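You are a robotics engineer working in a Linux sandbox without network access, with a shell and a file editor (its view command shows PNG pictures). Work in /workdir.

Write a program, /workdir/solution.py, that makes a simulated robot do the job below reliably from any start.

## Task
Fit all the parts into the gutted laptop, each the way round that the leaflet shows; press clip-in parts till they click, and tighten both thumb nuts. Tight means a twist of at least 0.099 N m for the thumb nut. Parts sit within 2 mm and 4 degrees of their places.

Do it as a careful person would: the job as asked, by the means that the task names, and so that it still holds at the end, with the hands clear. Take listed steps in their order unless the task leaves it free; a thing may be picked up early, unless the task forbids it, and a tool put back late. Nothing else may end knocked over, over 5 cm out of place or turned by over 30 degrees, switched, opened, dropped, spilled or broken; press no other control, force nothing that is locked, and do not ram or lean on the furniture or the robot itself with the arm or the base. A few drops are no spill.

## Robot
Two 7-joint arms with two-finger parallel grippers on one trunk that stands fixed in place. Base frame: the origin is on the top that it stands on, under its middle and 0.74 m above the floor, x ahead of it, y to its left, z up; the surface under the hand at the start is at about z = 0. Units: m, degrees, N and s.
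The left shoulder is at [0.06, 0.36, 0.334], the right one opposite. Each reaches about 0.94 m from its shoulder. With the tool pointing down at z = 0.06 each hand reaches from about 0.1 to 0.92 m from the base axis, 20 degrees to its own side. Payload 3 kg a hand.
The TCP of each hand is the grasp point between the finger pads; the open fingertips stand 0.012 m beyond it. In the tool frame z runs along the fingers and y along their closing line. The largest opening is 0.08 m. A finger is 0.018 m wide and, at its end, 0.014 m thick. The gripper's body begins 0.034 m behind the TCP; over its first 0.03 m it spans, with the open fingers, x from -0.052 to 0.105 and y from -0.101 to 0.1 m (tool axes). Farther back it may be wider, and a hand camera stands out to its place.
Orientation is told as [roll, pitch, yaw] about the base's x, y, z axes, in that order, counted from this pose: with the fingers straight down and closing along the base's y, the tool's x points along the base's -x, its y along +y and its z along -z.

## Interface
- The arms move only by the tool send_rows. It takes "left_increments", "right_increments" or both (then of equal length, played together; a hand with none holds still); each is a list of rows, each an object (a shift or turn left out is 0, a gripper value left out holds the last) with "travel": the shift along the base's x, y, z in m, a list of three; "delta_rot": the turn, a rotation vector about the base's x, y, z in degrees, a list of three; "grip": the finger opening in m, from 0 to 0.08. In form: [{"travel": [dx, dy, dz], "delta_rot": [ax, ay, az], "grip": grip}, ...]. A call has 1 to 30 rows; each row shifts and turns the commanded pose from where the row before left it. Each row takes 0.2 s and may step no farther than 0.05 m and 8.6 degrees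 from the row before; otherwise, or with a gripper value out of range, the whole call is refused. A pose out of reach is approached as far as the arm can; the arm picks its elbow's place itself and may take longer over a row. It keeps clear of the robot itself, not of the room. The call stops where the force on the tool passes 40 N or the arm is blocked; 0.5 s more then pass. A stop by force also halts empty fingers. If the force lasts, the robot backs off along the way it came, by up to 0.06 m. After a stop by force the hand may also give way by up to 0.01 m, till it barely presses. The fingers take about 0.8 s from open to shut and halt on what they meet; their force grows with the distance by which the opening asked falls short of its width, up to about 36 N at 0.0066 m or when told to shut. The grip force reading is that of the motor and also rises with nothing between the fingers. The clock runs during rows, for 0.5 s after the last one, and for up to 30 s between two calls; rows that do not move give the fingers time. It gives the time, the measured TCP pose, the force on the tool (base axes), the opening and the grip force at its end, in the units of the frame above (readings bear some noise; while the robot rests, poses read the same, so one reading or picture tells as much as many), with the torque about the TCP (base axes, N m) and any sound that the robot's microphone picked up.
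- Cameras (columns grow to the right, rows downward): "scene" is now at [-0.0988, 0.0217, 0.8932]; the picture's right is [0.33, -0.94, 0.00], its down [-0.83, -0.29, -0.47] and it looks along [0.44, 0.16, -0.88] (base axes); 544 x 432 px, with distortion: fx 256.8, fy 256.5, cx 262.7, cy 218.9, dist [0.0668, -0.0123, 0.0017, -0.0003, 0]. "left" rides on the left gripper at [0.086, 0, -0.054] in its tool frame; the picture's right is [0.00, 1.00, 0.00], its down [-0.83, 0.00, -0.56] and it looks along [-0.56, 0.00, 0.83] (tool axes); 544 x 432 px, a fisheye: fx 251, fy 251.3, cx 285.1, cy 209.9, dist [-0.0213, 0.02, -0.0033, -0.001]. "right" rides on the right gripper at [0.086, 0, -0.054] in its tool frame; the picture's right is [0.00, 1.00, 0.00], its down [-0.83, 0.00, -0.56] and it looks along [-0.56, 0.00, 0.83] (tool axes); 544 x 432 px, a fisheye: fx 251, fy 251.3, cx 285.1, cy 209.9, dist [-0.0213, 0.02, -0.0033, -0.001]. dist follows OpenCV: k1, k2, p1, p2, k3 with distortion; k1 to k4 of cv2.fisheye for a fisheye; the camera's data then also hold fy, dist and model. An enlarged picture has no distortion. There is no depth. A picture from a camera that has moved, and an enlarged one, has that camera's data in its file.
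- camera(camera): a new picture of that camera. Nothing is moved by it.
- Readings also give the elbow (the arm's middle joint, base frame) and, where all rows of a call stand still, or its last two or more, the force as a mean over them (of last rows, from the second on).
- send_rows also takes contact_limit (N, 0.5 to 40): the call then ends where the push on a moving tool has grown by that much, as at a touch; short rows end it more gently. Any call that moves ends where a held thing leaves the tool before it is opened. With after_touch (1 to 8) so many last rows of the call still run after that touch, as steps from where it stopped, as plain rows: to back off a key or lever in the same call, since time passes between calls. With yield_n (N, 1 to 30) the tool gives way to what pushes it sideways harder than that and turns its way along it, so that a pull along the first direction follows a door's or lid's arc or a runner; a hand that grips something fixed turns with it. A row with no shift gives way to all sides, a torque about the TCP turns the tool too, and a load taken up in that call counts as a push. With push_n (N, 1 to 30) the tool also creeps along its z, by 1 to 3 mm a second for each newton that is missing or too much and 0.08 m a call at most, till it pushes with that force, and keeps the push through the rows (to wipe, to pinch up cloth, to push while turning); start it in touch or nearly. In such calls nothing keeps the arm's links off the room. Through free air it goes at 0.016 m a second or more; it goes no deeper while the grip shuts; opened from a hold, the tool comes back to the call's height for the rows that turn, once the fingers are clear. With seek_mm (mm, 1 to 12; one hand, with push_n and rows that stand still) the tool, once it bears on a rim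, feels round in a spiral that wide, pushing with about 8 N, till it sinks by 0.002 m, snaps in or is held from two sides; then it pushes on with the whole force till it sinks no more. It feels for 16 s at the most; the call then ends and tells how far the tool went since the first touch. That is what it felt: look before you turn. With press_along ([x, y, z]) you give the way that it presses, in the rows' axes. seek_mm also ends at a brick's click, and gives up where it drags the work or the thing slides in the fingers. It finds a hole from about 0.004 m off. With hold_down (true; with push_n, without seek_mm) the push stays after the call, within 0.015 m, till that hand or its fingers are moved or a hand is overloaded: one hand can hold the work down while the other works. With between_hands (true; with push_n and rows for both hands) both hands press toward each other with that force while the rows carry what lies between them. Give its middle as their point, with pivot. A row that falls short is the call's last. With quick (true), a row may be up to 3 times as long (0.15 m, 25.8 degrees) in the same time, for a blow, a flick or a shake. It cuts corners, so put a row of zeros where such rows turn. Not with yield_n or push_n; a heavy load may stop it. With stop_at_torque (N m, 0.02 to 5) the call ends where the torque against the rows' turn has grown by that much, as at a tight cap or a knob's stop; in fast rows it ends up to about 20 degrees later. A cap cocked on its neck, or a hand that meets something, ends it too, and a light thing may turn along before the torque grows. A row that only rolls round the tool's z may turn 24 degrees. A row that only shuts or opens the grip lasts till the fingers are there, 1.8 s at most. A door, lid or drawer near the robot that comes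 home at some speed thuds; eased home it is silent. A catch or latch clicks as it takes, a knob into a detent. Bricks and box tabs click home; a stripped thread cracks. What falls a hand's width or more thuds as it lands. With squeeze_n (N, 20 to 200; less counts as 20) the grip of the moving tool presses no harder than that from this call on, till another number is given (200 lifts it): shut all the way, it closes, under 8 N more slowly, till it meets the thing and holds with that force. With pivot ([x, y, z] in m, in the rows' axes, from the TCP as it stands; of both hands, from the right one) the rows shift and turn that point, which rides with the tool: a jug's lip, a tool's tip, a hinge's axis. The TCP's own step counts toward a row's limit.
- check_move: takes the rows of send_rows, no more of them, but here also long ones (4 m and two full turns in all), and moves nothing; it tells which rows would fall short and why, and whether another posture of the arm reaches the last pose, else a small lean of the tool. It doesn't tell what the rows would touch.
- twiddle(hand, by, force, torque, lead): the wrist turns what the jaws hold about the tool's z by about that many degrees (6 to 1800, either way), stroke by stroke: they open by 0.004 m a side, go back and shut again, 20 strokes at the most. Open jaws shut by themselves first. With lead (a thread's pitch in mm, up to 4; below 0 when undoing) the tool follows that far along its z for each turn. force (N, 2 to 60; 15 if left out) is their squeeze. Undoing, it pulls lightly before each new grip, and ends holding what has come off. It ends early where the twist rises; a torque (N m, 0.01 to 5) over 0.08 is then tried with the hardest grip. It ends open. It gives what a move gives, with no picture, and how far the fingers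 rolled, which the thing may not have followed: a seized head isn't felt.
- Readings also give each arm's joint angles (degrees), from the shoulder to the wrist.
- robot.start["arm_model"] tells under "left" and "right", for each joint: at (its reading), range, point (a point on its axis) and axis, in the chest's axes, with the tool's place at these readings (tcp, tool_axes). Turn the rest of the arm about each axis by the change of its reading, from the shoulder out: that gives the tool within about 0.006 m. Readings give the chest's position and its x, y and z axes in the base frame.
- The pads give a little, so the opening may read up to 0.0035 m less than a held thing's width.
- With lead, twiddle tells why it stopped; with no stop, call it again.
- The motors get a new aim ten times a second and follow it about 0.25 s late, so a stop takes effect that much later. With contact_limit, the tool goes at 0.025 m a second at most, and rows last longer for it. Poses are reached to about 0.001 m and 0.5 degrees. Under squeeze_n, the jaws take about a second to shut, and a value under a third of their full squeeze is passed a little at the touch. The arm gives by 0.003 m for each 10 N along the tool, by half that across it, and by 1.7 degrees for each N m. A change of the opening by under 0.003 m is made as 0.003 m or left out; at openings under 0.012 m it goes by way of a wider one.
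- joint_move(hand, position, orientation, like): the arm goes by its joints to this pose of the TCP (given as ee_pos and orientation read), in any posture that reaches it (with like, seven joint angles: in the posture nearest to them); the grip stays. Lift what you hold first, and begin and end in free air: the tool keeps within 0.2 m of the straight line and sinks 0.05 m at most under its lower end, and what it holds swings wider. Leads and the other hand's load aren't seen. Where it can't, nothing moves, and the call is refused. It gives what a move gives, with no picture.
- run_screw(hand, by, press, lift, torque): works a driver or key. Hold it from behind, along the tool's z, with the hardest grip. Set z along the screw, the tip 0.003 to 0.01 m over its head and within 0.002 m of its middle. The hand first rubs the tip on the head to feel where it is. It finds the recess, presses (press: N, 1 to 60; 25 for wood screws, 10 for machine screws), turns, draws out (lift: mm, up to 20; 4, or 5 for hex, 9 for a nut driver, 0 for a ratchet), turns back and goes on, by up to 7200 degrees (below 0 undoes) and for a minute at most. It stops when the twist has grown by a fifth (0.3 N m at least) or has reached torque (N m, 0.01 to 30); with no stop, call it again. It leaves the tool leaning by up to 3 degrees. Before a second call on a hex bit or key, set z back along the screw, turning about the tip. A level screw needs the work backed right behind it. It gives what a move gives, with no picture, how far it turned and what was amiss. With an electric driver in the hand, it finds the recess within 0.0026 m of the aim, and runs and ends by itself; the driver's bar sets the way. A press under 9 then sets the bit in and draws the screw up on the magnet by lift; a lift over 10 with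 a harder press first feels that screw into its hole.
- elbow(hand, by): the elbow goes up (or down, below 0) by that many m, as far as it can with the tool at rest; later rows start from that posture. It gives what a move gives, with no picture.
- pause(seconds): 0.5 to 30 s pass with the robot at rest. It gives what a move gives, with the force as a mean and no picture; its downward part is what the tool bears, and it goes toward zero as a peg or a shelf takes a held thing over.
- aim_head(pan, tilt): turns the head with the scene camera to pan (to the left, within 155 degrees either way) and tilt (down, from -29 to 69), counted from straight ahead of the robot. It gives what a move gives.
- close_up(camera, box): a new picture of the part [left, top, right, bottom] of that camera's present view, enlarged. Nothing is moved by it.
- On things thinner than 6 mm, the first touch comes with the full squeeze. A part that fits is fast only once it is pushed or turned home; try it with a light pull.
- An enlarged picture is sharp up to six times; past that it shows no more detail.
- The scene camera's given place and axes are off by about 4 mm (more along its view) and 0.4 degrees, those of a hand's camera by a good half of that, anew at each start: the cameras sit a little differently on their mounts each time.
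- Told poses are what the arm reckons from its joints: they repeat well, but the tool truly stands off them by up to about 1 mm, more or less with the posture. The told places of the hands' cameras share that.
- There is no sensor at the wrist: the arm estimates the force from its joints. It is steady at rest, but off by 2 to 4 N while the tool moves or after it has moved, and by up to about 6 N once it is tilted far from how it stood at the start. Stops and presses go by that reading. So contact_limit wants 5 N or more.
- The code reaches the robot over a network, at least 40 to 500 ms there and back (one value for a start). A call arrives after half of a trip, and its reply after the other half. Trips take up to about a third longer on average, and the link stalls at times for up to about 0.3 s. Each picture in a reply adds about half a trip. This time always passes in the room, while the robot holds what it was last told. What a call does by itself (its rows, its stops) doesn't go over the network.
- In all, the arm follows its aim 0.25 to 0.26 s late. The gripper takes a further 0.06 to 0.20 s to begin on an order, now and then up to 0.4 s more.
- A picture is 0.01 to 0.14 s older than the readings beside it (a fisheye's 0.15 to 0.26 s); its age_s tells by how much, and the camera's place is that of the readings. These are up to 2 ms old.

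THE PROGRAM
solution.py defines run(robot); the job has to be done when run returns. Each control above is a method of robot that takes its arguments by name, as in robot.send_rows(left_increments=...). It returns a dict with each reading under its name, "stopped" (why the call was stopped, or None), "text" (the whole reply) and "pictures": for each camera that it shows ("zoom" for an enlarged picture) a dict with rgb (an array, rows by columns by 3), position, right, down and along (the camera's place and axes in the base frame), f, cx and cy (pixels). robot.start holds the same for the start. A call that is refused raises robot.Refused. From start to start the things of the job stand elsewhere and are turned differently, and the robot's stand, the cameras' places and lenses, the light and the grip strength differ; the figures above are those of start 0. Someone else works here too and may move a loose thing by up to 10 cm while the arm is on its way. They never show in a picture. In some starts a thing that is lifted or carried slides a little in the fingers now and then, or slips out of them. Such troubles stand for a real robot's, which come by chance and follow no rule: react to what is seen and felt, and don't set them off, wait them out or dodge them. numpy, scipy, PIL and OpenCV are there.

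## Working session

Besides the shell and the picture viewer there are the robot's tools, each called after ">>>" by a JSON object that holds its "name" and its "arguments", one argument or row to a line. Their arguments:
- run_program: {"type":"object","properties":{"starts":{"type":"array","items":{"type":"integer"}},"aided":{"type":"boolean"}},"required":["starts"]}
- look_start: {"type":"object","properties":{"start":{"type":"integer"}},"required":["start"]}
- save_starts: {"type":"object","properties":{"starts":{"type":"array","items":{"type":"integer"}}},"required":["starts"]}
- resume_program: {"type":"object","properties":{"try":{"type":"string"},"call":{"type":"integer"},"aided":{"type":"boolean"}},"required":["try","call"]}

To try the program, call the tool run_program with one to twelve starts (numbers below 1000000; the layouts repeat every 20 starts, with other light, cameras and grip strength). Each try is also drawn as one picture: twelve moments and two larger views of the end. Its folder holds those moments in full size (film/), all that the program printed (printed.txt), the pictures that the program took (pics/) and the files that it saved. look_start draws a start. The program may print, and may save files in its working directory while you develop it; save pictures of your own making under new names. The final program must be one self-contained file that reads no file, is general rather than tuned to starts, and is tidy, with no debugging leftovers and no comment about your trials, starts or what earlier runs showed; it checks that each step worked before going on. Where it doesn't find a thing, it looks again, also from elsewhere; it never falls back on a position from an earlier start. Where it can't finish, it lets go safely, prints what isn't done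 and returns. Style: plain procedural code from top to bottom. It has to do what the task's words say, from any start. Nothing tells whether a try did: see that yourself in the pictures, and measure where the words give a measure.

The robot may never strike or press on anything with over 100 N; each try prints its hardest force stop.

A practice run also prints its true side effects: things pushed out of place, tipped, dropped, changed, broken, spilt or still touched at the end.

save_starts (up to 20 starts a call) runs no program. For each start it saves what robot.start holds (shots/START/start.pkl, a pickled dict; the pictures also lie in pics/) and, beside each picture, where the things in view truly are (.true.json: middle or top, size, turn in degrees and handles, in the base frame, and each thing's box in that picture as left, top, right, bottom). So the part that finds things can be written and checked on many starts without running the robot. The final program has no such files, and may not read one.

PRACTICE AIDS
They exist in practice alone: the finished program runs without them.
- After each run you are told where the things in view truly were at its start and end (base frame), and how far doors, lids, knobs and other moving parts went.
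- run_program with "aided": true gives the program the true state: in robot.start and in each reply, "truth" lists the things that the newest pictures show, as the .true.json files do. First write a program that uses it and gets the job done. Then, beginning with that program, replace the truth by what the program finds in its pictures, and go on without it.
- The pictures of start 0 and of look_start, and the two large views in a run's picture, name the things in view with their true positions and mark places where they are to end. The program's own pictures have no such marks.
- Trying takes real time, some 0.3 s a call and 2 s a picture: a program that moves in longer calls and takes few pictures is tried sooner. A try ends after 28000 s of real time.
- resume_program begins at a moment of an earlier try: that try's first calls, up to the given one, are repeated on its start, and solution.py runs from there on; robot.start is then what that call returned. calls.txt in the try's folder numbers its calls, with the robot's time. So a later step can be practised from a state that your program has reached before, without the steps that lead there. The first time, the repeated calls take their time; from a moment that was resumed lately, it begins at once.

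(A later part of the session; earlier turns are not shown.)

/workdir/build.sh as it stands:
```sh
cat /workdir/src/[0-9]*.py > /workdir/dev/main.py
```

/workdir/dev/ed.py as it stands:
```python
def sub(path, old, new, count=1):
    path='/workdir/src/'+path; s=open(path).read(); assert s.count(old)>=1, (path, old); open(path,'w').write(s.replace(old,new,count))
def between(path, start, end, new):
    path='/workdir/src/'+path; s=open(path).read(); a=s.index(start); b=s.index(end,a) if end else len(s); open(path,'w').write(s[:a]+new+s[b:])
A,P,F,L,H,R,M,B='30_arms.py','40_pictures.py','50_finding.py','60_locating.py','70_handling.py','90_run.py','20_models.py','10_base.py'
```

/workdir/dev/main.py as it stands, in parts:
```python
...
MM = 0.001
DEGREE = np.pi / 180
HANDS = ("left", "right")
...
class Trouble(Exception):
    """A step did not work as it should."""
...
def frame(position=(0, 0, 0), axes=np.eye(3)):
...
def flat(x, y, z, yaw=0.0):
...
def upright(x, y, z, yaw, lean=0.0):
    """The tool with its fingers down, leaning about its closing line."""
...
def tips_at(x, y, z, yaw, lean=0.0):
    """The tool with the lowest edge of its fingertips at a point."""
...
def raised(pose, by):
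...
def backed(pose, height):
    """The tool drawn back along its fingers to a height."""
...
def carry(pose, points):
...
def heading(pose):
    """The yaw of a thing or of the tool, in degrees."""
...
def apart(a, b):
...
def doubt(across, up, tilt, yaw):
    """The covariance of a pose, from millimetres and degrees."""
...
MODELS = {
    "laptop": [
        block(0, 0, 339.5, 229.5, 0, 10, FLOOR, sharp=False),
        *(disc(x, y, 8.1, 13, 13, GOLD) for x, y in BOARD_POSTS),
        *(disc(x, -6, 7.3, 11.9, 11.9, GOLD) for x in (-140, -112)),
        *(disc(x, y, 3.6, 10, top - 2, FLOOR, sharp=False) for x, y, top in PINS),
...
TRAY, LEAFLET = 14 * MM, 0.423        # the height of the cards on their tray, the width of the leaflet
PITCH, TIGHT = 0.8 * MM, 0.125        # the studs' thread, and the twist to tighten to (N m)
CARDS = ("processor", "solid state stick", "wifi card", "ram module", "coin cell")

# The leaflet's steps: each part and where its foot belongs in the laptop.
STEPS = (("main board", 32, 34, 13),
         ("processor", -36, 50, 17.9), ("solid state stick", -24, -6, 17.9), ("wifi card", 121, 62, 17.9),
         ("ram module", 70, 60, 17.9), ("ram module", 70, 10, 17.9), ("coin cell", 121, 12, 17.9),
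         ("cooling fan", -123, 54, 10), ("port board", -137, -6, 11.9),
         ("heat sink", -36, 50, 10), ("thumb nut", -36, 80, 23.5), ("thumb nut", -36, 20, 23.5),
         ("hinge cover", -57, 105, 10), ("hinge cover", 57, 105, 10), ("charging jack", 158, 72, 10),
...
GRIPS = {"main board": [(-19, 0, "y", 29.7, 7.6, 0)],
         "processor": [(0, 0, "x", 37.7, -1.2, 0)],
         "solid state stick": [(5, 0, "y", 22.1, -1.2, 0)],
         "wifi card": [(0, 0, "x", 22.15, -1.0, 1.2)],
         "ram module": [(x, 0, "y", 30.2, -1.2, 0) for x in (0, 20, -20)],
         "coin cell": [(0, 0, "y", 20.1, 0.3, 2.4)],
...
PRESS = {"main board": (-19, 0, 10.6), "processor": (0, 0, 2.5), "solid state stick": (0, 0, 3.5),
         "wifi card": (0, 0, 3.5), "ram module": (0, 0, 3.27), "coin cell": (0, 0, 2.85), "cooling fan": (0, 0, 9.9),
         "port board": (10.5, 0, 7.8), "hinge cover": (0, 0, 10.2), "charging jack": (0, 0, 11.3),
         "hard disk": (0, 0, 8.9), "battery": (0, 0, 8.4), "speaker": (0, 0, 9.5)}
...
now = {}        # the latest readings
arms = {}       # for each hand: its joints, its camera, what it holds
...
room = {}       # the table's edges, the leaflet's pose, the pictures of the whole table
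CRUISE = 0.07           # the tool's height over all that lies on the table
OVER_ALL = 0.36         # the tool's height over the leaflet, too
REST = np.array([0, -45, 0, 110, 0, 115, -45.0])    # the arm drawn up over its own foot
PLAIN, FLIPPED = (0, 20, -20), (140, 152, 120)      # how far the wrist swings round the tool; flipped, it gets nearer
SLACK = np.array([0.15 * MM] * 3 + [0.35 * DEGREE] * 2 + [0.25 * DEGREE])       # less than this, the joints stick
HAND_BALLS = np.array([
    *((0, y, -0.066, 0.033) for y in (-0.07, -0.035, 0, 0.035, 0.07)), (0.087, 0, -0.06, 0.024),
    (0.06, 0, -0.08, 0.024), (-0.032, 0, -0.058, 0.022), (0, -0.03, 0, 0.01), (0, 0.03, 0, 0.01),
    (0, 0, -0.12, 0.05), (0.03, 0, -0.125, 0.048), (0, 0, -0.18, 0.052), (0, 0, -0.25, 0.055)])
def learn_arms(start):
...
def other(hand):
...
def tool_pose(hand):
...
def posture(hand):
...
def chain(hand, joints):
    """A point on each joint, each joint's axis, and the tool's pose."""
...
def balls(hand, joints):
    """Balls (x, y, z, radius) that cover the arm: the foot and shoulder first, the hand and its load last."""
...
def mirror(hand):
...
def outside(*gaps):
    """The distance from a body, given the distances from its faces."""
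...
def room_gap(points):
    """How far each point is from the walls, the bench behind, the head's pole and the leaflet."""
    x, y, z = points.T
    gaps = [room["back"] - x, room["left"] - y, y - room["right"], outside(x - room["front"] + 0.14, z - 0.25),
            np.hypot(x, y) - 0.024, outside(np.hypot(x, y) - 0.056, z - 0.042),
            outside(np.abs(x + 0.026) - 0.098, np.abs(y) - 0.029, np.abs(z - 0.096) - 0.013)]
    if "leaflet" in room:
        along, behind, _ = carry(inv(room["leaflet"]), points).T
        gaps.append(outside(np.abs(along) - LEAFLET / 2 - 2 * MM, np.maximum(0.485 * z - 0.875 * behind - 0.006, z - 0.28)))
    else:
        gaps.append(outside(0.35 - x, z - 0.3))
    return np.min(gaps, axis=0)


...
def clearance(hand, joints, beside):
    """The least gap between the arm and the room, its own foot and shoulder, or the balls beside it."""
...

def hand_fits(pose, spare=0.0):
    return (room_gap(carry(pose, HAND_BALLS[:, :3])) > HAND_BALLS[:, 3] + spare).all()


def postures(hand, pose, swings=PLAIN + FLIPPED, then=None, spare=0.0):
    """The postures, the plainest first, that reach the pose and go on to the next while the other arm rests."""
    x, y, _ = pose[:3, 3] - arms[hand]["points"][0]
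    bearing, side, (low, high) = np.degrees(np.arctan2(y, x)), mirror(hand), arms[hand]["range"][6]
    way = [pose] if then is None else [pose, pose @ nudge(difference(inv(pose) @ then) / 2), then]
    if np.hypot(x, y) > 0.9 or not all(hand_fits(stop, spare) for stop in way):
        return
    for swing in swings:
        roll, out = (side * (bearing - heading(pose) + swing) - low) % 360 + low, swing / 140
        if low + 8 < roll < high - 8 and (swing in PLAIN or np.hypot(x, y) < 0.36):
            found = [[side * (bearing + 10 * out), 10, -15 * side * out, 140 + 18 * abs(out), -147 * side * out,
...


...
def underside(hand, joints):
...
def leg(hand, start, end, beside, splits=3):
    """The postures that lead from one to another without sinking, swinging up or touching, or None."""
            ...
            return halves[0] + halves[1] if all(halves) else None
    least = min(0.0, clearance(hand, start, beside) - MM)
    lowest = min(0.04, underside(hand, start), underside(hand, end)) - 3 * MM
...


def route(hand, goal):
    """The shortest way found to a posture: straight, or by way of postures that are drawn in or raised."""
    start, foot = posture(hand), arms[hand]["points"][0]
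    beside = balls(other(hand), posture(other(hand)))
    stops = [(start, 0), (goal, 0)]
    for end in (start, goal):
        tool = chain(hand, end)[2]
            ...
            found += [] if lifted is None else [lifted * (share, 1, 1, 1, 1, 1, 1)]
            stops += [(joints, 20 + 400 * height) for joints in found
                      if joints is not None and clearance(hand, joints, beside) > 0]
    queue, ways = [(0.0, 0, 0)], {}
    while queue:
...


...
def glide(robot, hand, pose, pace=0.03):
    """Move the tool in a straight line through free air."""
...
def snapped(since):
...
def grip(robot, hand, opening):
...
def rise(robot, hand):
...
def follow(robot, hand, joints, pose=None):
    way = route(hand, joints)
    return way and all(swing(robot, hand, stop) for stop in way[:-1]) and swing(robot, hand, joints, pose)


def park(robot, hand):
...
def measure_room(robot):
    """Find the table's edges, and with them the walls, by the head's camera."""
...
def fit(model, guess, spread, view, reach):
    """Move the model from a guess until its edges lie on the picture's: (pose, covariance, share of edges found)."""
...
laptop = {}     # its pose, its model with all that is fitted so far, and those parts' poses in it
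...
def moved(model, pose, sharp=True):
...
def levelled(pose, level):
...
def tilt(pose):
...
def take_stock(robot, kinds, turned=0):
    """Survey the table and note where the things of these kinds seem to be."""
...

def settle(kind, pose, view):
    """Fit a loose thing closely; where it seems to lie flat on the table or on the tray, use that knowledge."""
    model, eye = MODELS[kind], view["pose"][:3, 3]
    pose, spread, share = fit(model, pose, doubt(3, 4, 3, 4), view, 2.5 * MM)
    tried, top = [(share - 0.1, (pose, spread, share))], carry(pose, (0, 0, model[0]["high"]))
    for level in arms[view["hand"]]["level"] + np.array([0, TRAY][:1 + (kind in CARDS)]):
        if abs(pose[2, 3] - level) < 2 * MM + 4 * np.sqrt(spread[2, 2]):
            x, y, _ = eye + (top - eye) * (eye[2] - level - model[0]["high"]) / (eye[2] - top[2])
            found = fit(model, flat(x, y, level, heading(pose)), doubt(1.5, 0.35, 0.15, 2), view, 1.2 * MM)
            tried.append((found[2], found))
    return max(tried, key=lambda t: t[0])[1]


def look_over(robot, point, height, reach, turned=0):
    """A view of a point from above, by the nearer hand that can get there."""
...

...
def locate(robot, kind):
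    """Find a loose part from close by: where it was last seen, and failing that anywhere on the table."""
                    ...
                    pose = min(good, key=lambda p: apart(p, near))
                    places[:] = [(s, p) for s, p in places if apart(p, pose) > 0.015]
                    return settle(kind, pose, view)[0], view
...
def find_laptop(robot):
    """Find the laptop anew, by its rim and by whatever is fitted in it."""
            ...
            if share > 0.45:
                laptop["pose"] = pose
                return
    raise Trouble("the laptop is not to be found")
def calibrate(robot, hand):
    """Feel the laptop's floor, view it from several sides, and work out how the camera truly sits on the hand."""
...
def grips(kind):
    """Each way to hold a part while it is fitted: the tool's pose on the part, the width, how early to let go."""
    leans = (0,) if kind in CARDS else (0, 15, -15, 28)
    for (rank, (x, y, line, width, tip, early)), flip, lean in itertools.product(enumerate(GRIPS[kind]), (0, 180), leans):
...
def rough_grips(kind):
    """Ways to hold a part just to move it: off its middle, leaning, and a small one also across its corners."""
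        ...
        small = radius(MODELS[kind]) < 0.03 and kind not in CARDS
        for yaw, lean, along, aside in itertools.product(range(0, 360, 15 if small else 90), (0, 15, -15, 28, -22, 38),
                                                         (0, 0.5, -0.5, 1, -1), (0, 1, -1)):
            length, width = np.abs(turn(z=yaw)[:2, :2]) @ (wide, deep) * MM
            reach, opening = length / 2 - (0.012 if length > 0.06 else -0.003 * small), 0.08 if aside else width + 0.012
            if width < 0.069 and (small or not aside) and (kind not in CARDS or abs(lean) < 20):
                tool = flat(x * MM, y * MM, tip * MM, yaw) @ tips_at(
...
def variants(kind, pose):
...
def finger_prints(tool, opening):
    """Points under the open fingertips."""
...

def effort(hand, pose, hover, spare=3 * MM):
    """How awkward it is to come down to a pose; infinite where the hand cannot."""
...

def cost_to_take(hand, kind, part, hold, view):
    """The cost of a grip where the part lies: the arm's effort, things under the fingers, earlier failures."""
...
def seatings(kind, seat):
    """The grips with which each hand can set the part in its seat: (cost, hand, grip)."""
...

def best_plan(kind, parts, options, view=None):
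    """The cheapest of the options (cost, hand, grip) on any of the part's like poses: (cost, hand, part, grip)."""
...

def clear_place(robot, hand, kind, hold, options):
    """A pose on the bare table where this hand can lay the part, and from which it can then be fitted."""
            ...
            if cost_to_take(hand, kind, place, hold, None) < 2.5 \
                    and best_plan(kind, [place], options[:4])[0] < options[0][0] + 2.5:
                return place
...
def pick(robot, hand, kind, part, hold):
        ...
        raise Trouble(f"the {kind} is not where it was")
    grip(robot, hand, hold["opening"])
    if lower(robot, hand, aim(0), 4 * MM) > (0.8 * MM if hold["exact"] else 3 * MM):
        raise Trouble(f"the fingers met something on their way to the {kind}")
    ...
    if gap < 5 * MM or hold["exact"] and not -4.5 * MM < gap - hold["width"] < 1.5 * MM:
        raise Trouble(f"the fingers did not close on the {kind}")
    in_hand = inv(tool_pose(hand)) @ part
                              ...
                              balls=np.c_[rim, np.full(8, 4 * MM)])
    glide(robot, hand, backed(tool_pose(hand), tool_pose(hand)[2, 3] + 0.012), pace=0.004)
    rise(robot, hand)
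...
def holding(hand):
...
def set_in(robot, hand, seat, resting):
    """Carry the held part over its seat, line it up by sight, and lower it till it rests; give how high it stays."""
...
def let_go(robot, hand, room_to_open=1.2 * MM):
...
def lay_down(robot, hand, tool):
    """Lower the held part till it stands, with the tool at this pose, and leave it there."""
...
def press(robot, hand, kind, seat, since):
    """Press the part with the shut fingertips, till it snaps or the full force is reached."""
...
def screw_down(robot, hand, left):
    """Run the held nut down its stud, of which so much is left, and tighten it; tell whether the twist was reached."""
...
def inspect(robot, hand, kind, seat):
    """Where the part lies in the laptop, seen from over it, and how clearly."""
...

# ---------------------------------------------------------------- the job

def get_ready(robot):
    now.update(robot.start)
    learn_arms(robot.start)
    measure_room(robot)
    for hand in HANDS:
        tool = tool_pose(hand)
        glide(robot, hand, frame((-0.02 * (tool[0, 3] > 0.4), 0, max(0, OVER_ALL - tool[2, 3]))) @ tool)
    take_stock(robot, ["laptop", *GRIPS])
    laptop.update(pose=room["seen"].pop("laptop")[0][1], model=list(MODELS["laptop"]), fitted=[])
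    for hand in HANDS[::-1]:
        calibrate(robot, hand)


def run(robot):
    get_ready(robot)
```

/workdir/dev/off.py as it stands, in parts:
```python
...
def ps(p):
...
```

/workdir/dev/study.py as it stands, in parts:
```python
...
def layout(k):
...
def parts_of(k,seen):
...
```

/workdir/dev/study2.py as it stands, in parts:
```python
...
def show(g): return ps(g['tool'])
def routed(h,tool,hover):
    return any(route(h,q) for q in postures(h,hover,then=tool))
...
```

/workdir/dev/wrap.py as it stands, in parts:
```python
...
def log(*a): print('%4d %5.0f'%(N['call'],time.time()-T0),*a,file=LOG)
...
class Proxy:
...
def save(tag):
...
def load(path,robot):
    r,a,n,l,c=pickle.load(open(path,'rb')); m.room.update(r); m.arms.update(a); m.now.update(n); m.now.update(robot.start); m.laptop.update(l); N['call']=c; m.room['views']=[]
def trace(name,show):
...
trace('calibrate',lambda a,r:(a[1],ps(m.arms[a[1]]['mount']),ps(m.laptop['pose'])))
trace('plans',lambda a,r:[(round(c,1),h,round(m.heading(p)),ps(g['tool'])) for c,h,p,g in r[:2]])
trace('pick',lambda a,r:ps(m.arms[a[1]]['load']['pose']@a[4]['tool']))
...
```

```bash
cd /workdir; python - <<'EOF'
exec(open('/workdir/dev/ed.py').read())
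sub(H,'if width < 0.069 and (small or not aside) and (kind not in CARDS or abs(lean) < 20):','if width < 0.069 and (kind not in CARDS or abs(lean) < 20 and not aside):')
EOF
sh build.sh; cd dev; cat > rnd.py <<'EOF'
from study import *
k=int(sys.argv[1]); seen=layout(k); part=parts_of(k,seen)['charging jack'][0]; print(ps(part), ps(seen['charging jack'][0][1]))
rng=np.random.default_rng(0); res=[]
for i in range(40000):
    yaw,lean,al,asd=rng.uniform(-180,180),rng.uniform(-25,48),rng.uniform(-.016,.016),rng.uniform(-.027,.027)
    tool=flat(*part[:2,3],.0015,yaw)@tips_at(al+4*MM*np.sign(lean),asd,0,0,lean)
    g=min((room_gap(carry(t,HAND_BALLS[:,:3]))-HAND_BALLS[:,3]).min() for t in (tool,backed(tool,.04),backed(tool,.07)))
    f=room_gap(finger_prints(tool,min(.08,2*abs(asd)+.03))).min()
    res.append((min(g,f+0.002),yaw,lean,al,asd,tool))
res.sort(key=lambda r:-r[0])
for r in res[:400:25]: print(np.round([r[0]*1e3,r[1],r[2],r[3]*1e3,r[4]*1e3],1),[round(effort(h,r[5],backed(r[5],CRUISE),-0.005),1) for h in HANDS])
EOF
python rnd.py 1; python study2.py '[9]'; python - <<'EOF'
import json,glob
for f in glob.glob('/workdir/shots/1/pics/*.true.json'):
    for t in json.load(open(f))['things']:
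        if 'jack' in t['name']: print(t)
EOF
```

```text
(64.75 28.47 0.00 | 0.00 0.00 -139.32) (64.75 28.47 0.29 | -0.01 -0.03 -139.32)
[ 4.9  4.  47.1  6.6 26.9] [np.float64(1.2), np.float64(0.9)]
[  0.9 -25.6  45.2  10.8  25.4] [np.float64(0.6), np.float64(1.4)]
[ -1.1 -14.4  36.5  14.4  20.6] [np.float64(0.8), np.float64(1.1)]
[ -2.  179.7 -24.7  -9.1 -26.5] [np.float64(1.5), np.float64(0.6)]
[ -2.9 -27.3  43.7   9.3  17.5] [np.float64(0.6), np.float64(1.4)]
[  -3.8 -144.1  -24.3   -6.   -21.9] [inf, np.float64(1.0)]
[-4.4 -0.4 34.3  7.5 18.7] [np.float64(1.1), np.float64(0.9)]
[-5.1 -8.9 44.7 14.8 15.8] [inf, inf]
[-5.7 35.1 44.4  7.  22.8] [inf, inf]
[ -5.9 -31.5  38.5  13.2  23.2] [inf, inf]
[-6.4 29.5 46.8  1.8 19. ] [inf, inf]
[-6.8 15.2 40.5 10.4 18.1] [inf, inf]
[  -7.1 -137.6  -23.5   -9.7  -16.9] [inf, inf]
[  -7.4 -155.4  -21.3  -10.   -15.9] [inf, inf]
[ -7.8 -45.6  39.9  12.5  20.6] [inf, inf]
[ -8.1 -51.9  47.   13.4  20.4] [inf, inf]
9 thumb nut (0.083 0.496 141) seat 0.1 direct 7.1 left | fetch 4.9 left (0.00 1.41 16.10 | -180.00 15.00 -90.00)  8s
9 battery (0.613 0.471 -15) seat 3.1 direct inf None | fetch 8.7 left (69.41 -8.20 16.10 | 180.00 15.00 180.00)  0s
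9 speaker (0.367 -0.024 92) seat 5.9 direct 6.3 right 0s
```

```bash
cd /workdir; python - <<'EOF'
exec(open('/workdir/dev/ed.py').read())
between(A,'def hand_fits(','def postures(','''def hand_gap(pose):
    return (room_gap(carry(pose, HAND_BALLS[:, :3])) - HAND_BALLS[:, 3]).min()


''')
sub(A,'then=None, spare=0.0):','then=None, spare=-2 * MM):')
sub(A,'not all(hand_fits(stop, spare) for stop in way)','any(hand_gap(stop) < spare for stop in way[::-1])')
sub(A,'least = min(0.0, clearance(hand, start, beside) - MM)','least = min(0.0, clearance(hand, start, beside) - MM, clearance(hand, end, beside) - MM)')
between(H,'def effort(','def cost_to_take(','''def effort(hand, pose, hover):
    """How awkward it is to come down to a pose; infinite where the hand cannot."""
    joints = next(postures(hand, hover, then=pose, spare=0), None)
    if joints is None:
        return np.inf
    return abs(joints[4]) / 50 + max(0, 50 - joints[3]) / 10 + max(0, joints[3] - 160) / 8 + abs(joints[6] + 45) / 300 \\
        + max(0, 6 - hand_gap(pose) / MM)


''')
sub(H,'(0, 15, -15, 28, -22, 38)','(0, 15, -15, 28, -24, 38, 46)')
sub(H,'-0.003 * small','-0.004 * small')
EOF
sh build.sh; cd dev; cat > dbg_route.py <<'EOF'
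from study import *
k=15; seen=layout(k); P=parts_of(k,seen)
h='left'; tool=upright(0.006,0.173,0.017,-70); hover=backed(tool,CRUISE)
def parts(h,joints,beside):
    own=balls(h,joints); g=room_gap(own[5:,:3])-own[5:,3]; fold = 175 - joints[3] - 20 * max(0, np.sin(mirror(h) * joints[4] * DEGREE))
    return np.round([g.min()*1e3,g.argmin()+5,(between(own[11:], own[:5]) - 0.012)*1e3,(between(own[5:], beside) - 0.02)*1e3,fold,underside(h,joints)*1e3])
B=arms['right']['resting']
for yaw in range(-180,180,30):
    tool=upright(0.006,0.173,0.017,yaw); hover=backed(tool,CRUISE)
    for q in postures(h,hover,then=tool):
        print(yaw,q.round(),parts(h,q,B),bool(route(h,q))); Q=q
q=Q
for a,b in ((m.REST,q*(.5,1,1,1,1,1,1)),(q*(.5,1,1,1,1,1,1),q)):
    for s in np.linspace(0,1,11): j=a+s*(b-a); print(j.round(),parts(h,j,B))
EOF
python dbg_route.py
```

```text
-180 [  59.   10.   63.  166.  135.  -13. -194.] [ 28.  11.  14. 264.   9.  60.] False
-150 [  59.   10.   63.  166.  135.  -13. -164.] [ 28.  11.  18. 264.   9.  60.] False
-60 [ 59.  10.  63. 166. 135. -13. -74.] [ 28.  11.  18. 264.   9.  60.] False
-30 [ 59.  10.  63. 166. 135. -13. -44.] [ 28.  11.  13. 264.   9.  60.] False
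0 [ 59.  10.  63. 166. 135. -13. -14.] [ 28.  11.  14. 264.   9.  60.] False
30 [ 59.  10.  63. 166. 135. -13.  16.] [ 28.  11.  18. 264.   9.  60.] False
60 [ 59.  10.  63. 166. 135. -13.  46.] [ 28.  11.  18. 264.   9.  60.] False
90 [ 59.  10.  63. 166. 135. -13.  76.] [ 28.  11.  18. 264.   9.  60.] False
120 [ 59.  10.  63. 166. 135. -13. 106.] [ 28.  11.  18. 264.   9.  60.] False
[  0. -45.   0. 110.   0. 115. -45.] [233.  17. 283. 456.  65. 636.]
[  3. -39.   6. 116.  13. 102. -30.] [176.  17. 281. 400.  59. 585.]
[  6. -34.  13. 121.  27.  89. -15.] [155.  17. 268. 351.  54. 527.]
[  9. -28.  19. 127.  40.  77.   0.] [140.  26. 278. 292.  48. 466.]
[ 12. -23.  25. 132.  54.  64.  15.] [142.  26. 235. 273.  43. 402.]
[ 15. -17.  31. 138.  67.  51.  31.] [143.  10. 192. 235.  37. 336.]
[ 18. -12.  38. 144.  81.  38.  46.] [119.  10. 151. 187.  31. 267.]
[ 21.  -6.  44. 149.  94.  26.  61.] [ 90.   9. 113. 173.  26. 197.]
[ 24.  -1.  50. 155. 108.  13.  76.] [ 56.   9.  79. 180.  20. 120.]
[ 27.   5.  56. 161. 121.  -0.  91.] [ 32.  17.  48. 186.  14.  70.]
[ 30.  10.  63. 166. 135. -13. 106.] [ 21.  11.  18. 220.   9.  60.]
[ 30.  10.  63. 166. 135. -13. 106.] [ 21.  11.  18. 220.   9.  60.]
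[ 33.  10.  63. 166. 135. -13. 106.] [  9.  11.  18. 218.   9.  60.]
[ 36.  10.  63. 166. 135. -13. 106.] [ -2.  11.  18. 218.   9.  60.]
[ 39.  10.  63. 166. 135. -13. 106.] [ -9.  11.  18. 219.   9.  60.]
[ 42.  10.  63. 166. 135. -13. 106.] [-14.  11.  18. 222.   9.  60.]
[ 45.  10.  63. 166. 135. -13. 106.] [-15.  11.  18. 226.   9.  60.]
[ 47.  10.  63. 166. 135. -13. 106.] [-12.  11.  18. 232.   9.  60.]
[ 50.  10.  63. 166. 135. -13. 106.] [ -5.  11.  18. 238.   9.  60.]
[ 53.  10.  63. 166. 135. -13. 106.] [  4.  11.  18. 246.   9.  60.]
[ 56.  10.  63. 166. 135. -13. 106.] [ 15.  11.  18. 255.   9.  60.]
[ 59.  10.  63. 166. 135. -13. 106.] [ 28.  11.  18. 264.   9.  60.]
```

```bash
cd /workdir; python - <<'EOF'
exec(open('/workdir/dev/ed.py').read())
sub(A,'''            stops += [(joints, 20 + 400 * height) for joints in found
                      if joints is not None and clearance(hand, joints, beside) > 0]
''','''            stops += [(joints, 20 + 400 * height) for joints in found if joints is not None]
        stops += [(np.r_[first, TUCKED, roll], 200) for first in (0, end[0], mirror(hand) * own) for roll in (end[6], -180)]
    stops[2:] = [stop for stop in stops[2:] if clearance(hand, stop[0], beside) > 0]
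''')
sub(A,'''# the arm drawn up over its own foot
''','''# the arm drawn up over its own foot
TUCKED = (-65, 0, 145, 0, 100)                      # its middle joints when it has to get round the head's pole
''')
sub(A,'''np.hypot(x, y) - 0.024, outside(np.hypot(x, y) - 0.056, z - 0.042),''','''np.hypot(x, y) - 0.024, outside(np.hypot(x, y) - 0.056, z - 0.042), outside(np.hypot(x, y) - 0.12, 0.82 - z),''')
EOF
sh build.sh; cd dev; python - <<'EOF'
from study import *
layout(15); h='left'; B=arms['right']['resting']
for T in ((-65,0,145,0,100),(-45,0,135,0,90),(-75,0,140,0,115),(-80,0,150,0,110),(-60,0,150,0,90)):
    for roll in (0,-90,-180):
        q=np.r_[0,T,roll]; b=balls(h,q); r=np.hypot(b[5:,0]-.06,b[5:,1]-.36)+b[5:,3]
        print(T,roll,ps(chain(h,q)[2]),'front %.3f back %.3f top %.2f'%((b[5:,0]+b[5:,3]).max()-.06,(b[5:,0]-b[5:,3]).min()-.06,(b[:,2]+b[:,3]).max()),'sweep %.3f'%min(clearance(h,np.r_[j,T,roll],B) for j in range(0,130,5)))
EOF
export OMP_NUM_THREADS=1 OPENBLAS_NUM_THREADS=1; (python study2.py '[1,10,13]' > s2a.txt & python study2.py '[15]' > s2b.txt; wait); cat s2a.txt s2b.txt
```

```text
(-65, 0, 145, 0, 100) 0 (260.44 360.21 483.43 | -179.99 -0.01 179.98) front 0.255 back -0.326 top 0.79 sweep 0.043
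(-65, 0, 145, 0, 100) -90 (260.48 360.19 483.43 | -179.99 0.01 89.98) front 0.303 back -0.326 top 0.79 sweep 0.038
(-65, 0, 145, 0, 100) -180 (260.46 360.15 483.43 | 179.99 0.01 -0.02) front 0.311 back -0.326 top 0.79 sweep 0.030
(-45, 0, 135, 0, 90) 0 (367.03 360.18 491.48 | -179.99 -0.01 179.98) front 0.362 back -0.240 top 0.80 sweep -0.021
(-45, 0, 135, 0, 90) -90 (367.07 360.16 491.48 | -179.99 0.01 89.98) front 0.410 back -0.240 top 0.80 sweep -0.045
(-45, 0, 135, 0, 90) -180 (367.05 360.12 491.48 | 179.99 0.01 -0.02) front 0.418 back -0.240 top 0.80 sweep -0.044
(-75, 0, 140, 0, 115) 0 (177.41 360.25 525.73 | -179.99 -0.01 179.98) front 0.172 back -0.359 top 0.83 sweep 0.080
(-75, 0, 140, 0, 115) -90 (177.45 360.23 525.73 | -179.99 0.01 89.98) front 0.220 back -0.359 top 0.83 sweep 0.080
(-75, 0, 140, 0, 115) -180 (177.43 360.19 525.73 | 179.99 0.01 -0.02) front 0.228 back -0.359 top 0.83 sweep 0.080
(-80, 0, 150, 0, 110) 0 (183.88 360.24 472.16 | -179.99 -0.01 179.98) front 0.179 back -0.372 top 0.78 sweep 0.090
(-80, 0, 150, 0, 110) -90 (183.92 360.22 472.16 | -179.99 0.01 89.98) front 0.227 back -0.372 top 0.78 sweep 0.079
(-80, 0, 150, 0, 110) -180 (183.90 360.18 472.16 | 179.99 0.01 -0.02) front 0.235 back -0.372 top 0.78 sweep 0.090
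(-60, 0, 150, 0, 90) 0 (299.71 360.20 439.13 | -179.99 -0.01 179.98) front 0.295 back -0.307 top 0.74 sweep 0.047
(-60, 0, 150, 0, 90) -90 (299.75 360.18 439.13 | -179.99 0.01 89.98) front 0.343 back -0.307 top 0.74 sweep -0.001
(-60, 0, 150, 0, 90) -180 (299.73 360.14 439.13 | 179.99 0.01 -0.02) front 0.351 back -0.307 top 0.74 sweep -0.009
1 charging jack (0.065 0.028 -139) seat 0.0 direct inf None | fetch 13.4 right (-26.76 -14.05 16.76 | 180.00 24.00 150.00)  1s
10 wifi card (0.207 -0.334 -88) seat 0.3 direct inf None | fetch 2.7 left (-0.00 -1.41 13.40 | 180.00 15.00 90.00)  0s
10 thumb nut (0.098 0.027 -100) seat 0.3 direct inf None | fetch 4.1 right (0.00 6.99 16.76 | 180.00 24.00 90.00)  0s
10 hinge cover (0.074 -0.219 -47) seat 0.3 direct inf None | fetch 2.7 left (0.36 -1.36 16.10 | 180.00 15.00 105.00)  1s
10 hinge cover (0.015 -0.093 -140) seat 0.3 direct 8.4 right | fetch 4.0 left (4.73 0.00 17.05 | 180.00 -38.00 180.00)  1s
13 main board (0.124 0.599 142) seat 0.1 direct 6.0 left 0s
13 hinge cover (0.131 -0.061 -23) seat 0.3 direct inf None | fetch 0.7 left (0.00 -0.00 14.20 | 180.00 0.00 -0.00)  0s
13 charging jack (-0.034 0.077 153) seat 0.0 direct inf None | fetch 7.2 right (8.72 -8.72 17.05 | 180.00 -38.00 135.00)  1s
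13 battery (0.522 0.191 106) seat 4.1 direct 11.6 left | fetch 0.0 right (-0.00 0.00 14.20 | 180.00 0.00 180.00)  1s
13 speaker (0.450 0.033 -60) seat 8.8 direct 9.2 left 1s
15 ram module (0.144 -0.044 -92) seat 0.1 direct inf None | fetch 0.7 left (0.00 0.00 11.50 | 180.00 0.00 90.00)  0s
15 thumb nut (0.006 0.173 -70) seat 0.2 direct 6.6 right | fetch 3.6 left (-0.00 0.00 14.20 | 180.00 0.00 180.00) NO ROUTE 5s
15 charging jack (-0.062 0.090 42) seat 0.0 direct inf None | fetch 3.7 right (0.00 7.47 16.94 | -180.00 -28.00 -90.00)  1s
15 speaker (0.463 -0.188 -49) seat 6.8 direct 7.0 right 1s
```

```bash
cd /workdir; python - <<'EOF'
exec(open('/workdir/dev/ed.py').read())
sub(A,'''def route(hand, goal):
    """The shortest way found to a posture: straight, or by way of postures that are drawn in or raised."""
    start, foot = posture(hand), arms[hand]["points"][0]
    beside = balls(other(hand), posture(other(hand)))
    stops = [(start, 0), (goal, 0)]
''','''def route(hand, start, goal, beside):
    """The shortest way found to a posture: straight, or by way of postures that are drawn in or raised."""
    straight = leg(hand, start, goal, beside)
    if straight:
        return straight
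    stops, foot = [(start, 0), (goal, 0)], arms[hand]["points"][0]
''')
sub(A,'    way = route(hand, joints)\n','    way = route(hand, posture(hand), joints, balls(other(hand), posture(other(hand))))\n')
sub(H,'leans = (0,) if kind in CARDS else','leans = (0, 15, -15) if kind in CARDS else')
between(H,'def best_plan(','def clear_place(','''def has_way(hand, tool):
    return any(route(hand, REST, joints, arms[other(hand)]["resting"])
               for joints in postures(hand, backed(tool, CRUISE), then=tool))


def best_plan(kind, parts, options, view=None, limit=np.inf):
    """The cheapest of the options (cost, hand, grip) on any of the part's like poses: (cost, hand, part, grip)."""
    best = limit, None, None, None
    for (cost, hand, hold), part in itertools.product(options, parts):
        if cost < best[0] - 0.3:
            cost += cost_to_take(hand, kind, part, hold, view)
            if cost < best[0] - 0.3 and has_way(hand, part @ hold["tool"]):
                best = cost, hand, part, hold
    return best


''')
sub(H,'and best_plan(kind, [place], options[:4])[0] < options[0][0] + 2.5:','and best_plan(kind, [place], options, None, options[0][0] + 3)[1]:')
sub(H,'''        raise Trouble(f"the fingers did not close on the {kind}")''','''        grip(robot, hand, hold["opening"])
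        raise Trouble(f"the fingers did not close on the {kind}")''')
sub(H,'''    glide(robot, hand, backed(tool_pose(hand), tool_pose(hand)[2, 3] + 0.012), pace=0.004)''','''    room["seen"][kind].pop(0)
    glide(robot, hand, backed(tool_pose(hand), tool_pose(hand)[2, 3] + 0.012), pace=0.004)''')
sub(L,'places[:] = [(s, p) for s, p in places if apart(p, pose) > 0.015]','places[:] = [(1, pose)] + [(s, p) for s, p in places if apart(p, pose) > 0.015]')
between(L,'def settle(','def look_over(','''def settle(kind, pose, view):
    """Fit a loose thing closely; where it seems to lie flat on the table or on the tray, use that knowledge."""
    model, eye = MODELS[kind], view["pose"][:3, 3]
    pose, spread, share = fit(model, pose, doubt(3, 4, 3, 4), view, 2.5 * MM)
    tried, top = [(share - 0.2, (pose, spread, share))], carry(pose, (0, 0, model[0]["high"]))
    for level in arms[view["hand"]]["level"] + np.array([0, TRAY][:1 + (kind in CARDS)]):
        x, y, _ = eye + (top - eye) * (eye[2] - level - model[0]["high"]) / (eye[2] - top[2])
        found = fit(model, flat(x, y, level, heading(pose)), doubt(1.5, 0.35, 0.15, 2), view, 1.2 * MM)
        tried.append((found[2] - 0.02 * abs(pose[2, 3] - level) / (MM + 2 * np.sqrt(spread[2, 2])), found))
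    return max(tried, key=lambda t: t[0])[1]


''')
sub(L,'''                laptop["pose"] = pose
                return''','''                laptop.update(pose=pose, lost=False)
                return''')
sub(M,'''CARDS = ("processor", "solid state stick", "wifi card", "ram module", "coin cell")
''','''CARDS = ("processor", "solid state stick", "wifi card", "ram module", "coin cell")
CLIP_IN = CARDS + ("hinge cover", "charging jack", "hard disk", "battery")
''')
open('/workdir/src/90_run.py','w').write('''# ---------------------------------------------------------------- the job

def get_ready(robot):
    now.update(robot.start)
    learn_arms(robot.start)
    measure_room(robot)
    for hand in HANDS:
        tool = tool_pose(hand)
        glide(robot, hand, frame((-0.02 * (tool[0, 3] > 0.4), 0, max(0, OVER_ALL - tool[2, 3]))) @ tool)
    take_stock(robot, ["laptop", *GRIPS])
    laptop.update(pose=room["seen"].pop("laptop")[0][1], model=list(MODELS["laptop"]), fitted=[], lost=False)
    for hand in HANDS[::-1]:
        calibrate(robot, hand)


def take(robot, kind, seat):
    """Find the part and pick it up in a grip that suits its seat, moving it out of a corner first if need be."""
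    options = seatings(kind, seat)
    if not options:
        raise Trouble(f"no hand reaches the place of the {kind}")
    for bother in (6, 10, 20):
        part, view = locate(robot, kind)
        cost, hand, pose, hold = best_plan(kind, variants(kind, part), options, view)
        if cost > options[0][0] + bother:
            rough = [(h["cost"] + 0.5 * arms[side]["parked"], side, h) for h in rough_grips(kind) for side in HANDS]
            fetch = best_plan(kind, [part], sorted(rough, key=lambda r: r[0]), view, cost - options[0][0] - bother)
            hand, pose, hold = fetch[1:] if fetch[1] else (hand, pose, hold)
        if not hand:
            raise Trouble(f"no hand reaches the {kind}")
        place = None if hold["exact"] else clear_place(robot, hand, kind, hold, options)
        pick(robot, hand, kind, pose, hold)
        if hold["exact"]:
            return hand
        lay_down(robot, hand, place @ hold["tool"])
    raise Trouble(f"the {kind} cannot be brought within a good grip")


def fit_part(robot, kind, seat):
    """Take a part, set it in, press or screw it home, and check that it sits."""
    hand, since, fast = take(robot, kind, seat), len(sounds), True
    if kind == "thumb nut":
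        fast = screw_down(robot, hand, set_in(robot, hand, raised(seat, 3 * MM), 4 * MM) + 3 * MM)
    else:
        set_in(robot, hand, seat, arms[hand]["load"]["early"] + (4.5 * MM if kind in CLIP_IN else 1.5 * MM))
        let_go(robot, hand)
    room["seen"][kind].insert(0, (1, laptop["pose"] @ seat))
    if kind in PRESS:
        press(robot, hand, kind, seat, since)
        fast = snapped(since) or kind not in CLIP_IN
    place, share = inspect(robot, hand, kind, seat)
    off = inv(seat) @ place
    sits = share > 0.5 and apart(place, seat) < 1.6 * MM and abs(off[2, 3]) < 1.3 * MM and tilt(off) < 2.5 \\
        and abs(heading(off)) < 3
    if not fast or not sits and kind not in CLIP_IN:
        raise Trouble(f"the {kind} is not fast in its place")
    place = levelled(place, seat[2, 3]) if sits else seat
    room["seen"][kind].pop(0)
    laptop["model"] += moved(MODELS[kind], place)
    laptop["fitted"].append((kind, place))


def recover(robot):
    """Put back what is still held, note where a part that slipped out has fallen, and lift the hands."""
    for hand in HANDS:
        load = arms[hand]["load"]
        if holding(hand):
            lay_down(robot, hand, load["home"])
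        elif load:
            room["seen"][load["kind"]].insert(0, (1, levelled(tool_pose(hand) @ load["pose"], 0)))
            arms[hand]["load"] = None
        rise(robot, hand)
    if laptop["lost"]:
        find_laptop(robot)


def do_step(robot, kind, seat):
    room["failed"] = []
    for attempt in range(6):
        try:
            if attempt:
                recover(robot)
            fit_part(robot, kind, seat)
            return True
        except Trouble as trouble:
            print(f"Trouble: {trouble}.")
    return False


def run(robot):
    get_ready(robot)
    for kind, *foot in STEPS:
        if not do_step(robot, kind, frame(np.array(foot) * MM)):
            break
    for hand in HANDS:
        park(robot, hand)
''')
s=open('/workdir/dev/wrap.py').read()
s=s[:s.index("trace('plans'")]+'''trace('best_plan',lambda a,r:(round(r[0],1),r[1],round(m.heading(r[2])),ps(r[3]['tool']),r[3]['exact']) if r[1] else None)
trace('clear_place',lambda a,r:ps(r))
trace('pick',lambda a,r:ps(m.arms[a[1]]['load']['pose']@a[4]['tool']))
trace('set_in',lambda a,r:round(r*1e3,1))
trace('press',lambda a,r:round(r*1e3,1))
trace('screw_down',lambda a,r:r)
trace('find_leaflet',lambda a,r:(r,ps(m.room['leaflet'])))
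trace('inspect',lambda a,r:(ps(m.inv(a[3])@r[0]),round(r[1],2)))
trace('fit_part',lambda a,r:a[1])
trace('recover',lambda a,r:'')
_pick=m.pick
def pick(*a):
    _pick(*a); save('picked%d'%len(m.laptop['fitted']))
m.pick=pick
def steps(robot,a=None,b=19,go_on=True):
    a=len(m.laptop['fitted']) if a is None else a
    for n,(kind,*foot) in list(enumerate(m.STEPS))[a:b]:
        log('STEP',n,kind)
        ok=m.do_step(robot,kind,m.frame(np.array(foot)*m.MM))
        if not ok:
            log('FAILED',n,kind); print('FAILED',n,kind)
            if not go_on: break
            try: m.recover(robot)
            except m.Trouble as e: print(e)
            m.laptop['fitted'].append(('none',np.eye(4)))
        save('done%d'%n)
    for h in m.HANDS: m.park(robot,h)
def whole(robot,b=19):
    robot=Proxy(robot); m.get_ready(robot); save('ready'); steps(robot,0,b)
'''
s=s.replace("m.laptop.update(l); N['call']=c;","m.laptop.update(l); m.laptop.setdefault('lost',False); [m.arms[h].update(resting=m.balls(h,m.REST),parked=m.arms[h]['parked'] and abs(m.posture(h)-m.REST).max()<20) for h in m.HANDS]; N['call']=c;")
open('/workdir/dev/wrap.py','w').write(s)
EOF
sed -i 's/def routed(h,tool,hover):/def routed(h,tool,hover):\n    return any(route(h,m.REST,q,arms[other(h)]["resting"]) for q in postures(h,hover,then=tool))/' dev/study2.py
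sh build.sh; python -m pyflakes dev/main.py 2>&1 | head; grep -n "CHECKPOINT" runs/038_start0/log.txt; sed -n '1,3p' runs/038_start0/calls.txt; tail -2 runs/038_start0/calls.txt | cut -c1-200;  tail -3 runs/038_start0/log.txt | cut -c1-200
```

```text
python3.13: No module named pyflakes
10: 826   105 CHECKPOINT done10 call 826
46: 850   121 CHECKPOINT picked11 call 850
82: 872   142 CHECKPOINT in11 call 872
99: 884   265 CHECKPOINT done11 call 884
136: 909   280 CHECKPOINT picked12 call 909
170: 929   298 CHECKPOINT in12 call 929
199: 953   319 CHECKPOINT done12 call 953
237: 979   334 CHECKPOINT picked13 call 979
272:1000   353 CHECKPOINT in13 call 1000
304:1027   376 CHECKPOINT done13 call 1027
341:1052   391 CHECKPOINT picked14 call 1052
376:1073   408 CHECKPOINT in14 call 1073
400:1092   422 CHECKPOINT done14 call 1092
439:1119   436 CHECKPOINT picked15 call 1119
479:1145   459 CHECKPOINT in15 call 1145
509:1170   478 CHECKPOINT done15 call 1170
553:1202   497 CHECKPOINT picked16 call 1202
1 1.5 s aim_head
2 1.8 s camera
3 4.3 s aim_head
1201 2196.8 s send_rows
1202 2197.0 s close_up
1202   497 <pick 13.8s (-0.23 -0.42 0.05 | -0.08 -0.19 -0.03)
1202   497 CHECKPOINT picked16 call 1202
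1202   497 <set_in TROUBLE the right hand has no clear way to its aim
```

```bash
cd /workdir; cat > solution.py <<'EOF'
import sys; sys.path.insert(0,'/workdir/dev')
from wrap import *
def run(robot):
    robot=Proxy(robot); load('/workdir/runs/038_start0/ck_done11.pkl',robot)
    m.room['leaflet']=pickle.load(open('/workdir/dev/seen0.pkl','rb'))[0]
    steps(robot)
EOF
```

```text
(no output)
```

>>> {"name": "resume_program", "arguments": {
  "try": "038_start0",
  "call": 884
}}

```text
start 0: the program crashed; ended at 1756 s after 29 calls; force stops 0; side effects: lap hood1 is still touched; picture: runs/041_start0/film.png
truly, at the start (base frame, m): gutted laptop middle [0.338, 0.308, 0.009], turned -85.0 degrees; main board middle [0.189, 0.72, 0.018], turned 116.0 degrees; heat sink middle [0.376, 0.605, 0.009], turned -77.0 degrees; cooling fan middle [0.371, 0.789, 0.005], turned -166.0 degrees; port board middle [0.431, -0.2, 0.005], turned 54.0 degrees; laptop speaker middle [0.427, -0.115, 0.005], turned -104.0 degrees; laptop speaker middle [0.459, -0.012, 0.005], turned -17.0 degrees; processor middle [0.27, -0.03, 0.015], turned -93.0 degrees; ram module middle [0.267, 0.044, 0.016], turned -93.0 degrees; ram module middle [0.329, 0.041, 0.016], turned -93.0 degrees; solid state stick middle [0.327, -0.057, 0.016], turned -93.0 degrees; wifi card middle [0.267, -0.09, 0.016], turned -93.0 degrees; coin cell middle [0.319, -0.129, 0.016], turned -93.0 degrees; thumb nut middle [0.195, -0.165, 0.005], turned 28.0 degrees; charging jack middle [0.451, 0.104, 0.006], turned 8.0 degrees; hinge cover middle [0.127, 0.151, 0.005], turned -150.0 degrees
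truly, at the end (base frame, m): gutted laptop middle [0.339, 0.308, 0.009], turned -85.0 degrees; main board middle [0.375, 0.279, 0.022], turned -86.0 degrees; heat sink middle [0.39, 0.399, 0.019], turned -85.0 degrees; cooling fan middle [0.382, 0.435, 0.015], turned -85.0 degrees; port board middle [0.321, 0.444, 0.017], turned -85.0 degrees; laptop speaker middle [0.427, -0.115, 0.005], turned -104.0 degrees; laptop speaker middle [0.459, -0.012, 0.005], turned -17.0 degrees; processor middle [0.386, 0.348, 0.019], turned -86.0 degrees; ram module middle [0.354, 0.239, 0.02], turned -86.0 degrees; ram module middle [0.404, 0.243, 0.02], turned -86.0 degrees; solid state stick middle [0.331, 0.332, 0.02], turned -86.0 degrees; wifi card middle [0.41, 0.192, 0.02], turned -86.0 degrees; coin cell middle [0.36, 0.189, 0.02], turned -101.0 degrees; thumb nut middle [0.416, 0.35, 0.028], turned 27.0 degrees; thumb nut middle [0.356, 0.346, 0.028], turned -26.0 degrees; charging jack middle [0.451, 0.104, 0.006], turned 8.0 degrees
Traceback (most recent call last):
  File "solution.py", line 6, in run
    steps(robot)
    ~~~~~^^^^^^^
  File "/workdir/dev/wrap.py", line 78, in steps
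    ok=m.do_step(robot,kind,m.frame(np.array(foot)*m.MM))
  File "/workdir/dev/main.py", line 1428, in do_step
    fit_part(robot, kind, seat)
    ~~~~~~~~^^^^^^^^^^^^^^^^^^^
  File "/workdir/dev/wrap.py", line 45, in g
    try: r=f(*a,**k)
           ~^^^^^^^^
  File "/workdir/dev/main.py", line 1390, in fit_part
    set_in(robot, hand, seat, arms[hand]["load"]["early"] + (4.5 * MM if kind in CLIP_IN else 1.5 * MM))
    ~~~~~~^^^^^^^^^^^^^^^^^^^^^^^^^^^^^^^^^^^^^^^^^^^^^^^^^^^^^^^^^^^^^^^^^^^^^^^^^^^^^^^^^^^^^^^^^^^^^^
  File "/workdir/dev/wrap.py", line 45, in g
    try: r=f(*a,**k)
           ~^^^^^^^^
  File "/workdir/dev/main.py", line 1275, in set_in
    unsure = line_up(doubt(1.5, 0.6, 0.15, 0.3))
  File "/workdir/dev/main.py", line 1272, in line_up
    return check_laptop(robot, hand, (laptop["pose"] @ seat)[:3, 3], unsure) + DRIFT
           ~~~~~~~~~~~~^^^^^^^^^^^^^^^^^^^^^^^^^^^^^^^^^^^^^^^^^^^^^^^^^^^^^
  File "/workdir/dev/main.py", line 1253, in check_laptop
    pose, unsure, share = fit(laptop["model"] + list(covered), laptop["pose"], spread, view, reach)
                          ~~~^^^^^^^^^^^^^^^^^^^^^^^^^^^^^^^^^^^^^^^^^^^^^^^^^^^^^^^^^^^^^^^^^^^^^^
  File "/workdir/dev/wrap.py", line 53, in fit
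    r=_fit(model,guess,spread,view,reach)
  File "/workdir/dev/main.py", line 848, in fit
    points, normal, step, scale = visible_edges(model, edges, pose, view)
                                  ~~~~~~~~~~~~~^^^^^^^^^^^^^^^^^^^^^^^^^^
  File "/workdir/dev/main.py", line 809, in visible_edges
    colour, height = paint(model, lambda p: project(view, carry(pose, p)), view["hidden"].shape)
                     ~~~~~^^^^^^^^^^^^^^^^^^^^^^^^^^^^^^^^^^^^^^^^^^^^^^^^^^^^^^^^^^^^^^^^^^^^^^
  File "/workdir/dev/main.py", line 715, in paint
    side = [shape["shade"] * c for c in shape["colour"]]
            ~~~~~^^^^^^^^^
KeyError: 'shade'
```

```bash
cd /workdir; sed -i "s/m.laptop.setdefault('lost',False);/m.laptop.setdefault('lost',False); [x.setdefault('shade',0.55) for x in m.laptop['model']];/" dev/wrap.py; wc -l dev/main.py
```

```text
1441 dev/main.py
```

>>> {"name": "resume_program", "arguments": {
  "try": "038_start0",
  "call": 884
}}

```text
start 0: the program ran to its end; ended at 3533 s after 1004 calls; force stops 0; side effects: none; picture: runs/042_start0/film.png
truly, at the start (base frame, m): gutted laptop middle [0.338, 0.308, 0.009], turned -85.0 degrees; main board middle [0.189, 0.72, 0.018], turned 116.0 degrees; heat sink middle [0.376, 0.605, 0.009], turned -77.0 degrees; cooling fan middle [0.371, 0.789, 0.005], turned -166.0 degrees; port board middle [0.431, -0.2, 0.005], turned 54.0 degrees; laptop speaker middle [0.427, -0.115, 0.005], turned -104.0 degrees; laptop speaker middle [0.459, -0.012, 0.005], turned -17.0 degrees; processor middle [0.27, -0.03, 0.015], turned -93.0 degrees; ram module middle [0.267, 0.044, 0.016], turned -93.0 degrees; ram module middle [0.329, 0.041, 0.016], turned -93.0 degrees; solid state stick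 middle [0.327, -0.057, 0.016], turned -93.0 degrees; wifi card middle [0.267, -0.09, 0.016], turned -93.0 degrees; coin cell middle [0.319, -0.129, 0.016], turned -93.0 degrees; thumb nut middle [0.195, -0.165, 0.005], turned 28.0 degrees; charging jack middle [0.451, 0.104, 0.006], turned 8.0 degrees; hinge cover middle [0.127, 0.151, 0.005], turned -150.0 degrees
truly, at the end (base frame, m): gutted laptop middle [0.339, 0.309, 0.009], turned -85.0 degrees; main board middle [0.375, 0.28, 0.022], turned -86.0 degrees; heat sink middle [0.39, 0.4, 0.019], turned -85.0 degrees; cooling fan middle [0.382, 0.436, 0.015], turned -85.0 degrees; port board middle [0.322, 0.445, 0.017], turned -85.0 degrees; laptop speaker middle [0.281, 0.156, 0.015], turned -85.0 degrees; laptop speaker middle [0.257, 0.451, 0.015], turned -85.0 degrees; processor middle [0.386, 0.349, 0.019], turned -86.0 degrees; ram module middle [0.354, 0.241, 0.02], turned -86.0 degrees; ram module middle [0.404, 0.244, 0.02], turned -85.0 degrees; solid state stick middle [0.331, 0.333, 0.02], turned -86.0 degrees; wifi card middle [0.41, 0.194, 0.02], turned -86.0 degrees; coin cell middle [0.36, 0.19, 0.02], turned -101.0 degrees; thumb nut middle [0.416, 0.352, 0.028], turned 27.0 degrees; thumb nut middle [0.356, 0.347, 0.028], turned -25.0 degrees; hinge cover middle [0.448, 0.261, 0.015], turned 95.0 degrees
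Trouble: the charging jack is not fast in its place.
Trouble: the fingers met something on their way to the charging jack.
Looking all over the table for the charging jack.
Looking all over the table for the charging jack.
Trouble: no hand can look there.
Looking all over the table for the charging jack.
Looking all over the table for the charging jack.
Trouble: the charging jack is nowhere to be seen.
Looking all over the table for the charging jack.
Looking all over the table for the charging jack.
Trouble: the charging jack is not where it was.
Looking all over the table for the charging jack.
Looking all over the table for the charging jack.
Trouble: the charging jack is nowhere to be seen.
FAILED 14 charging jack
```

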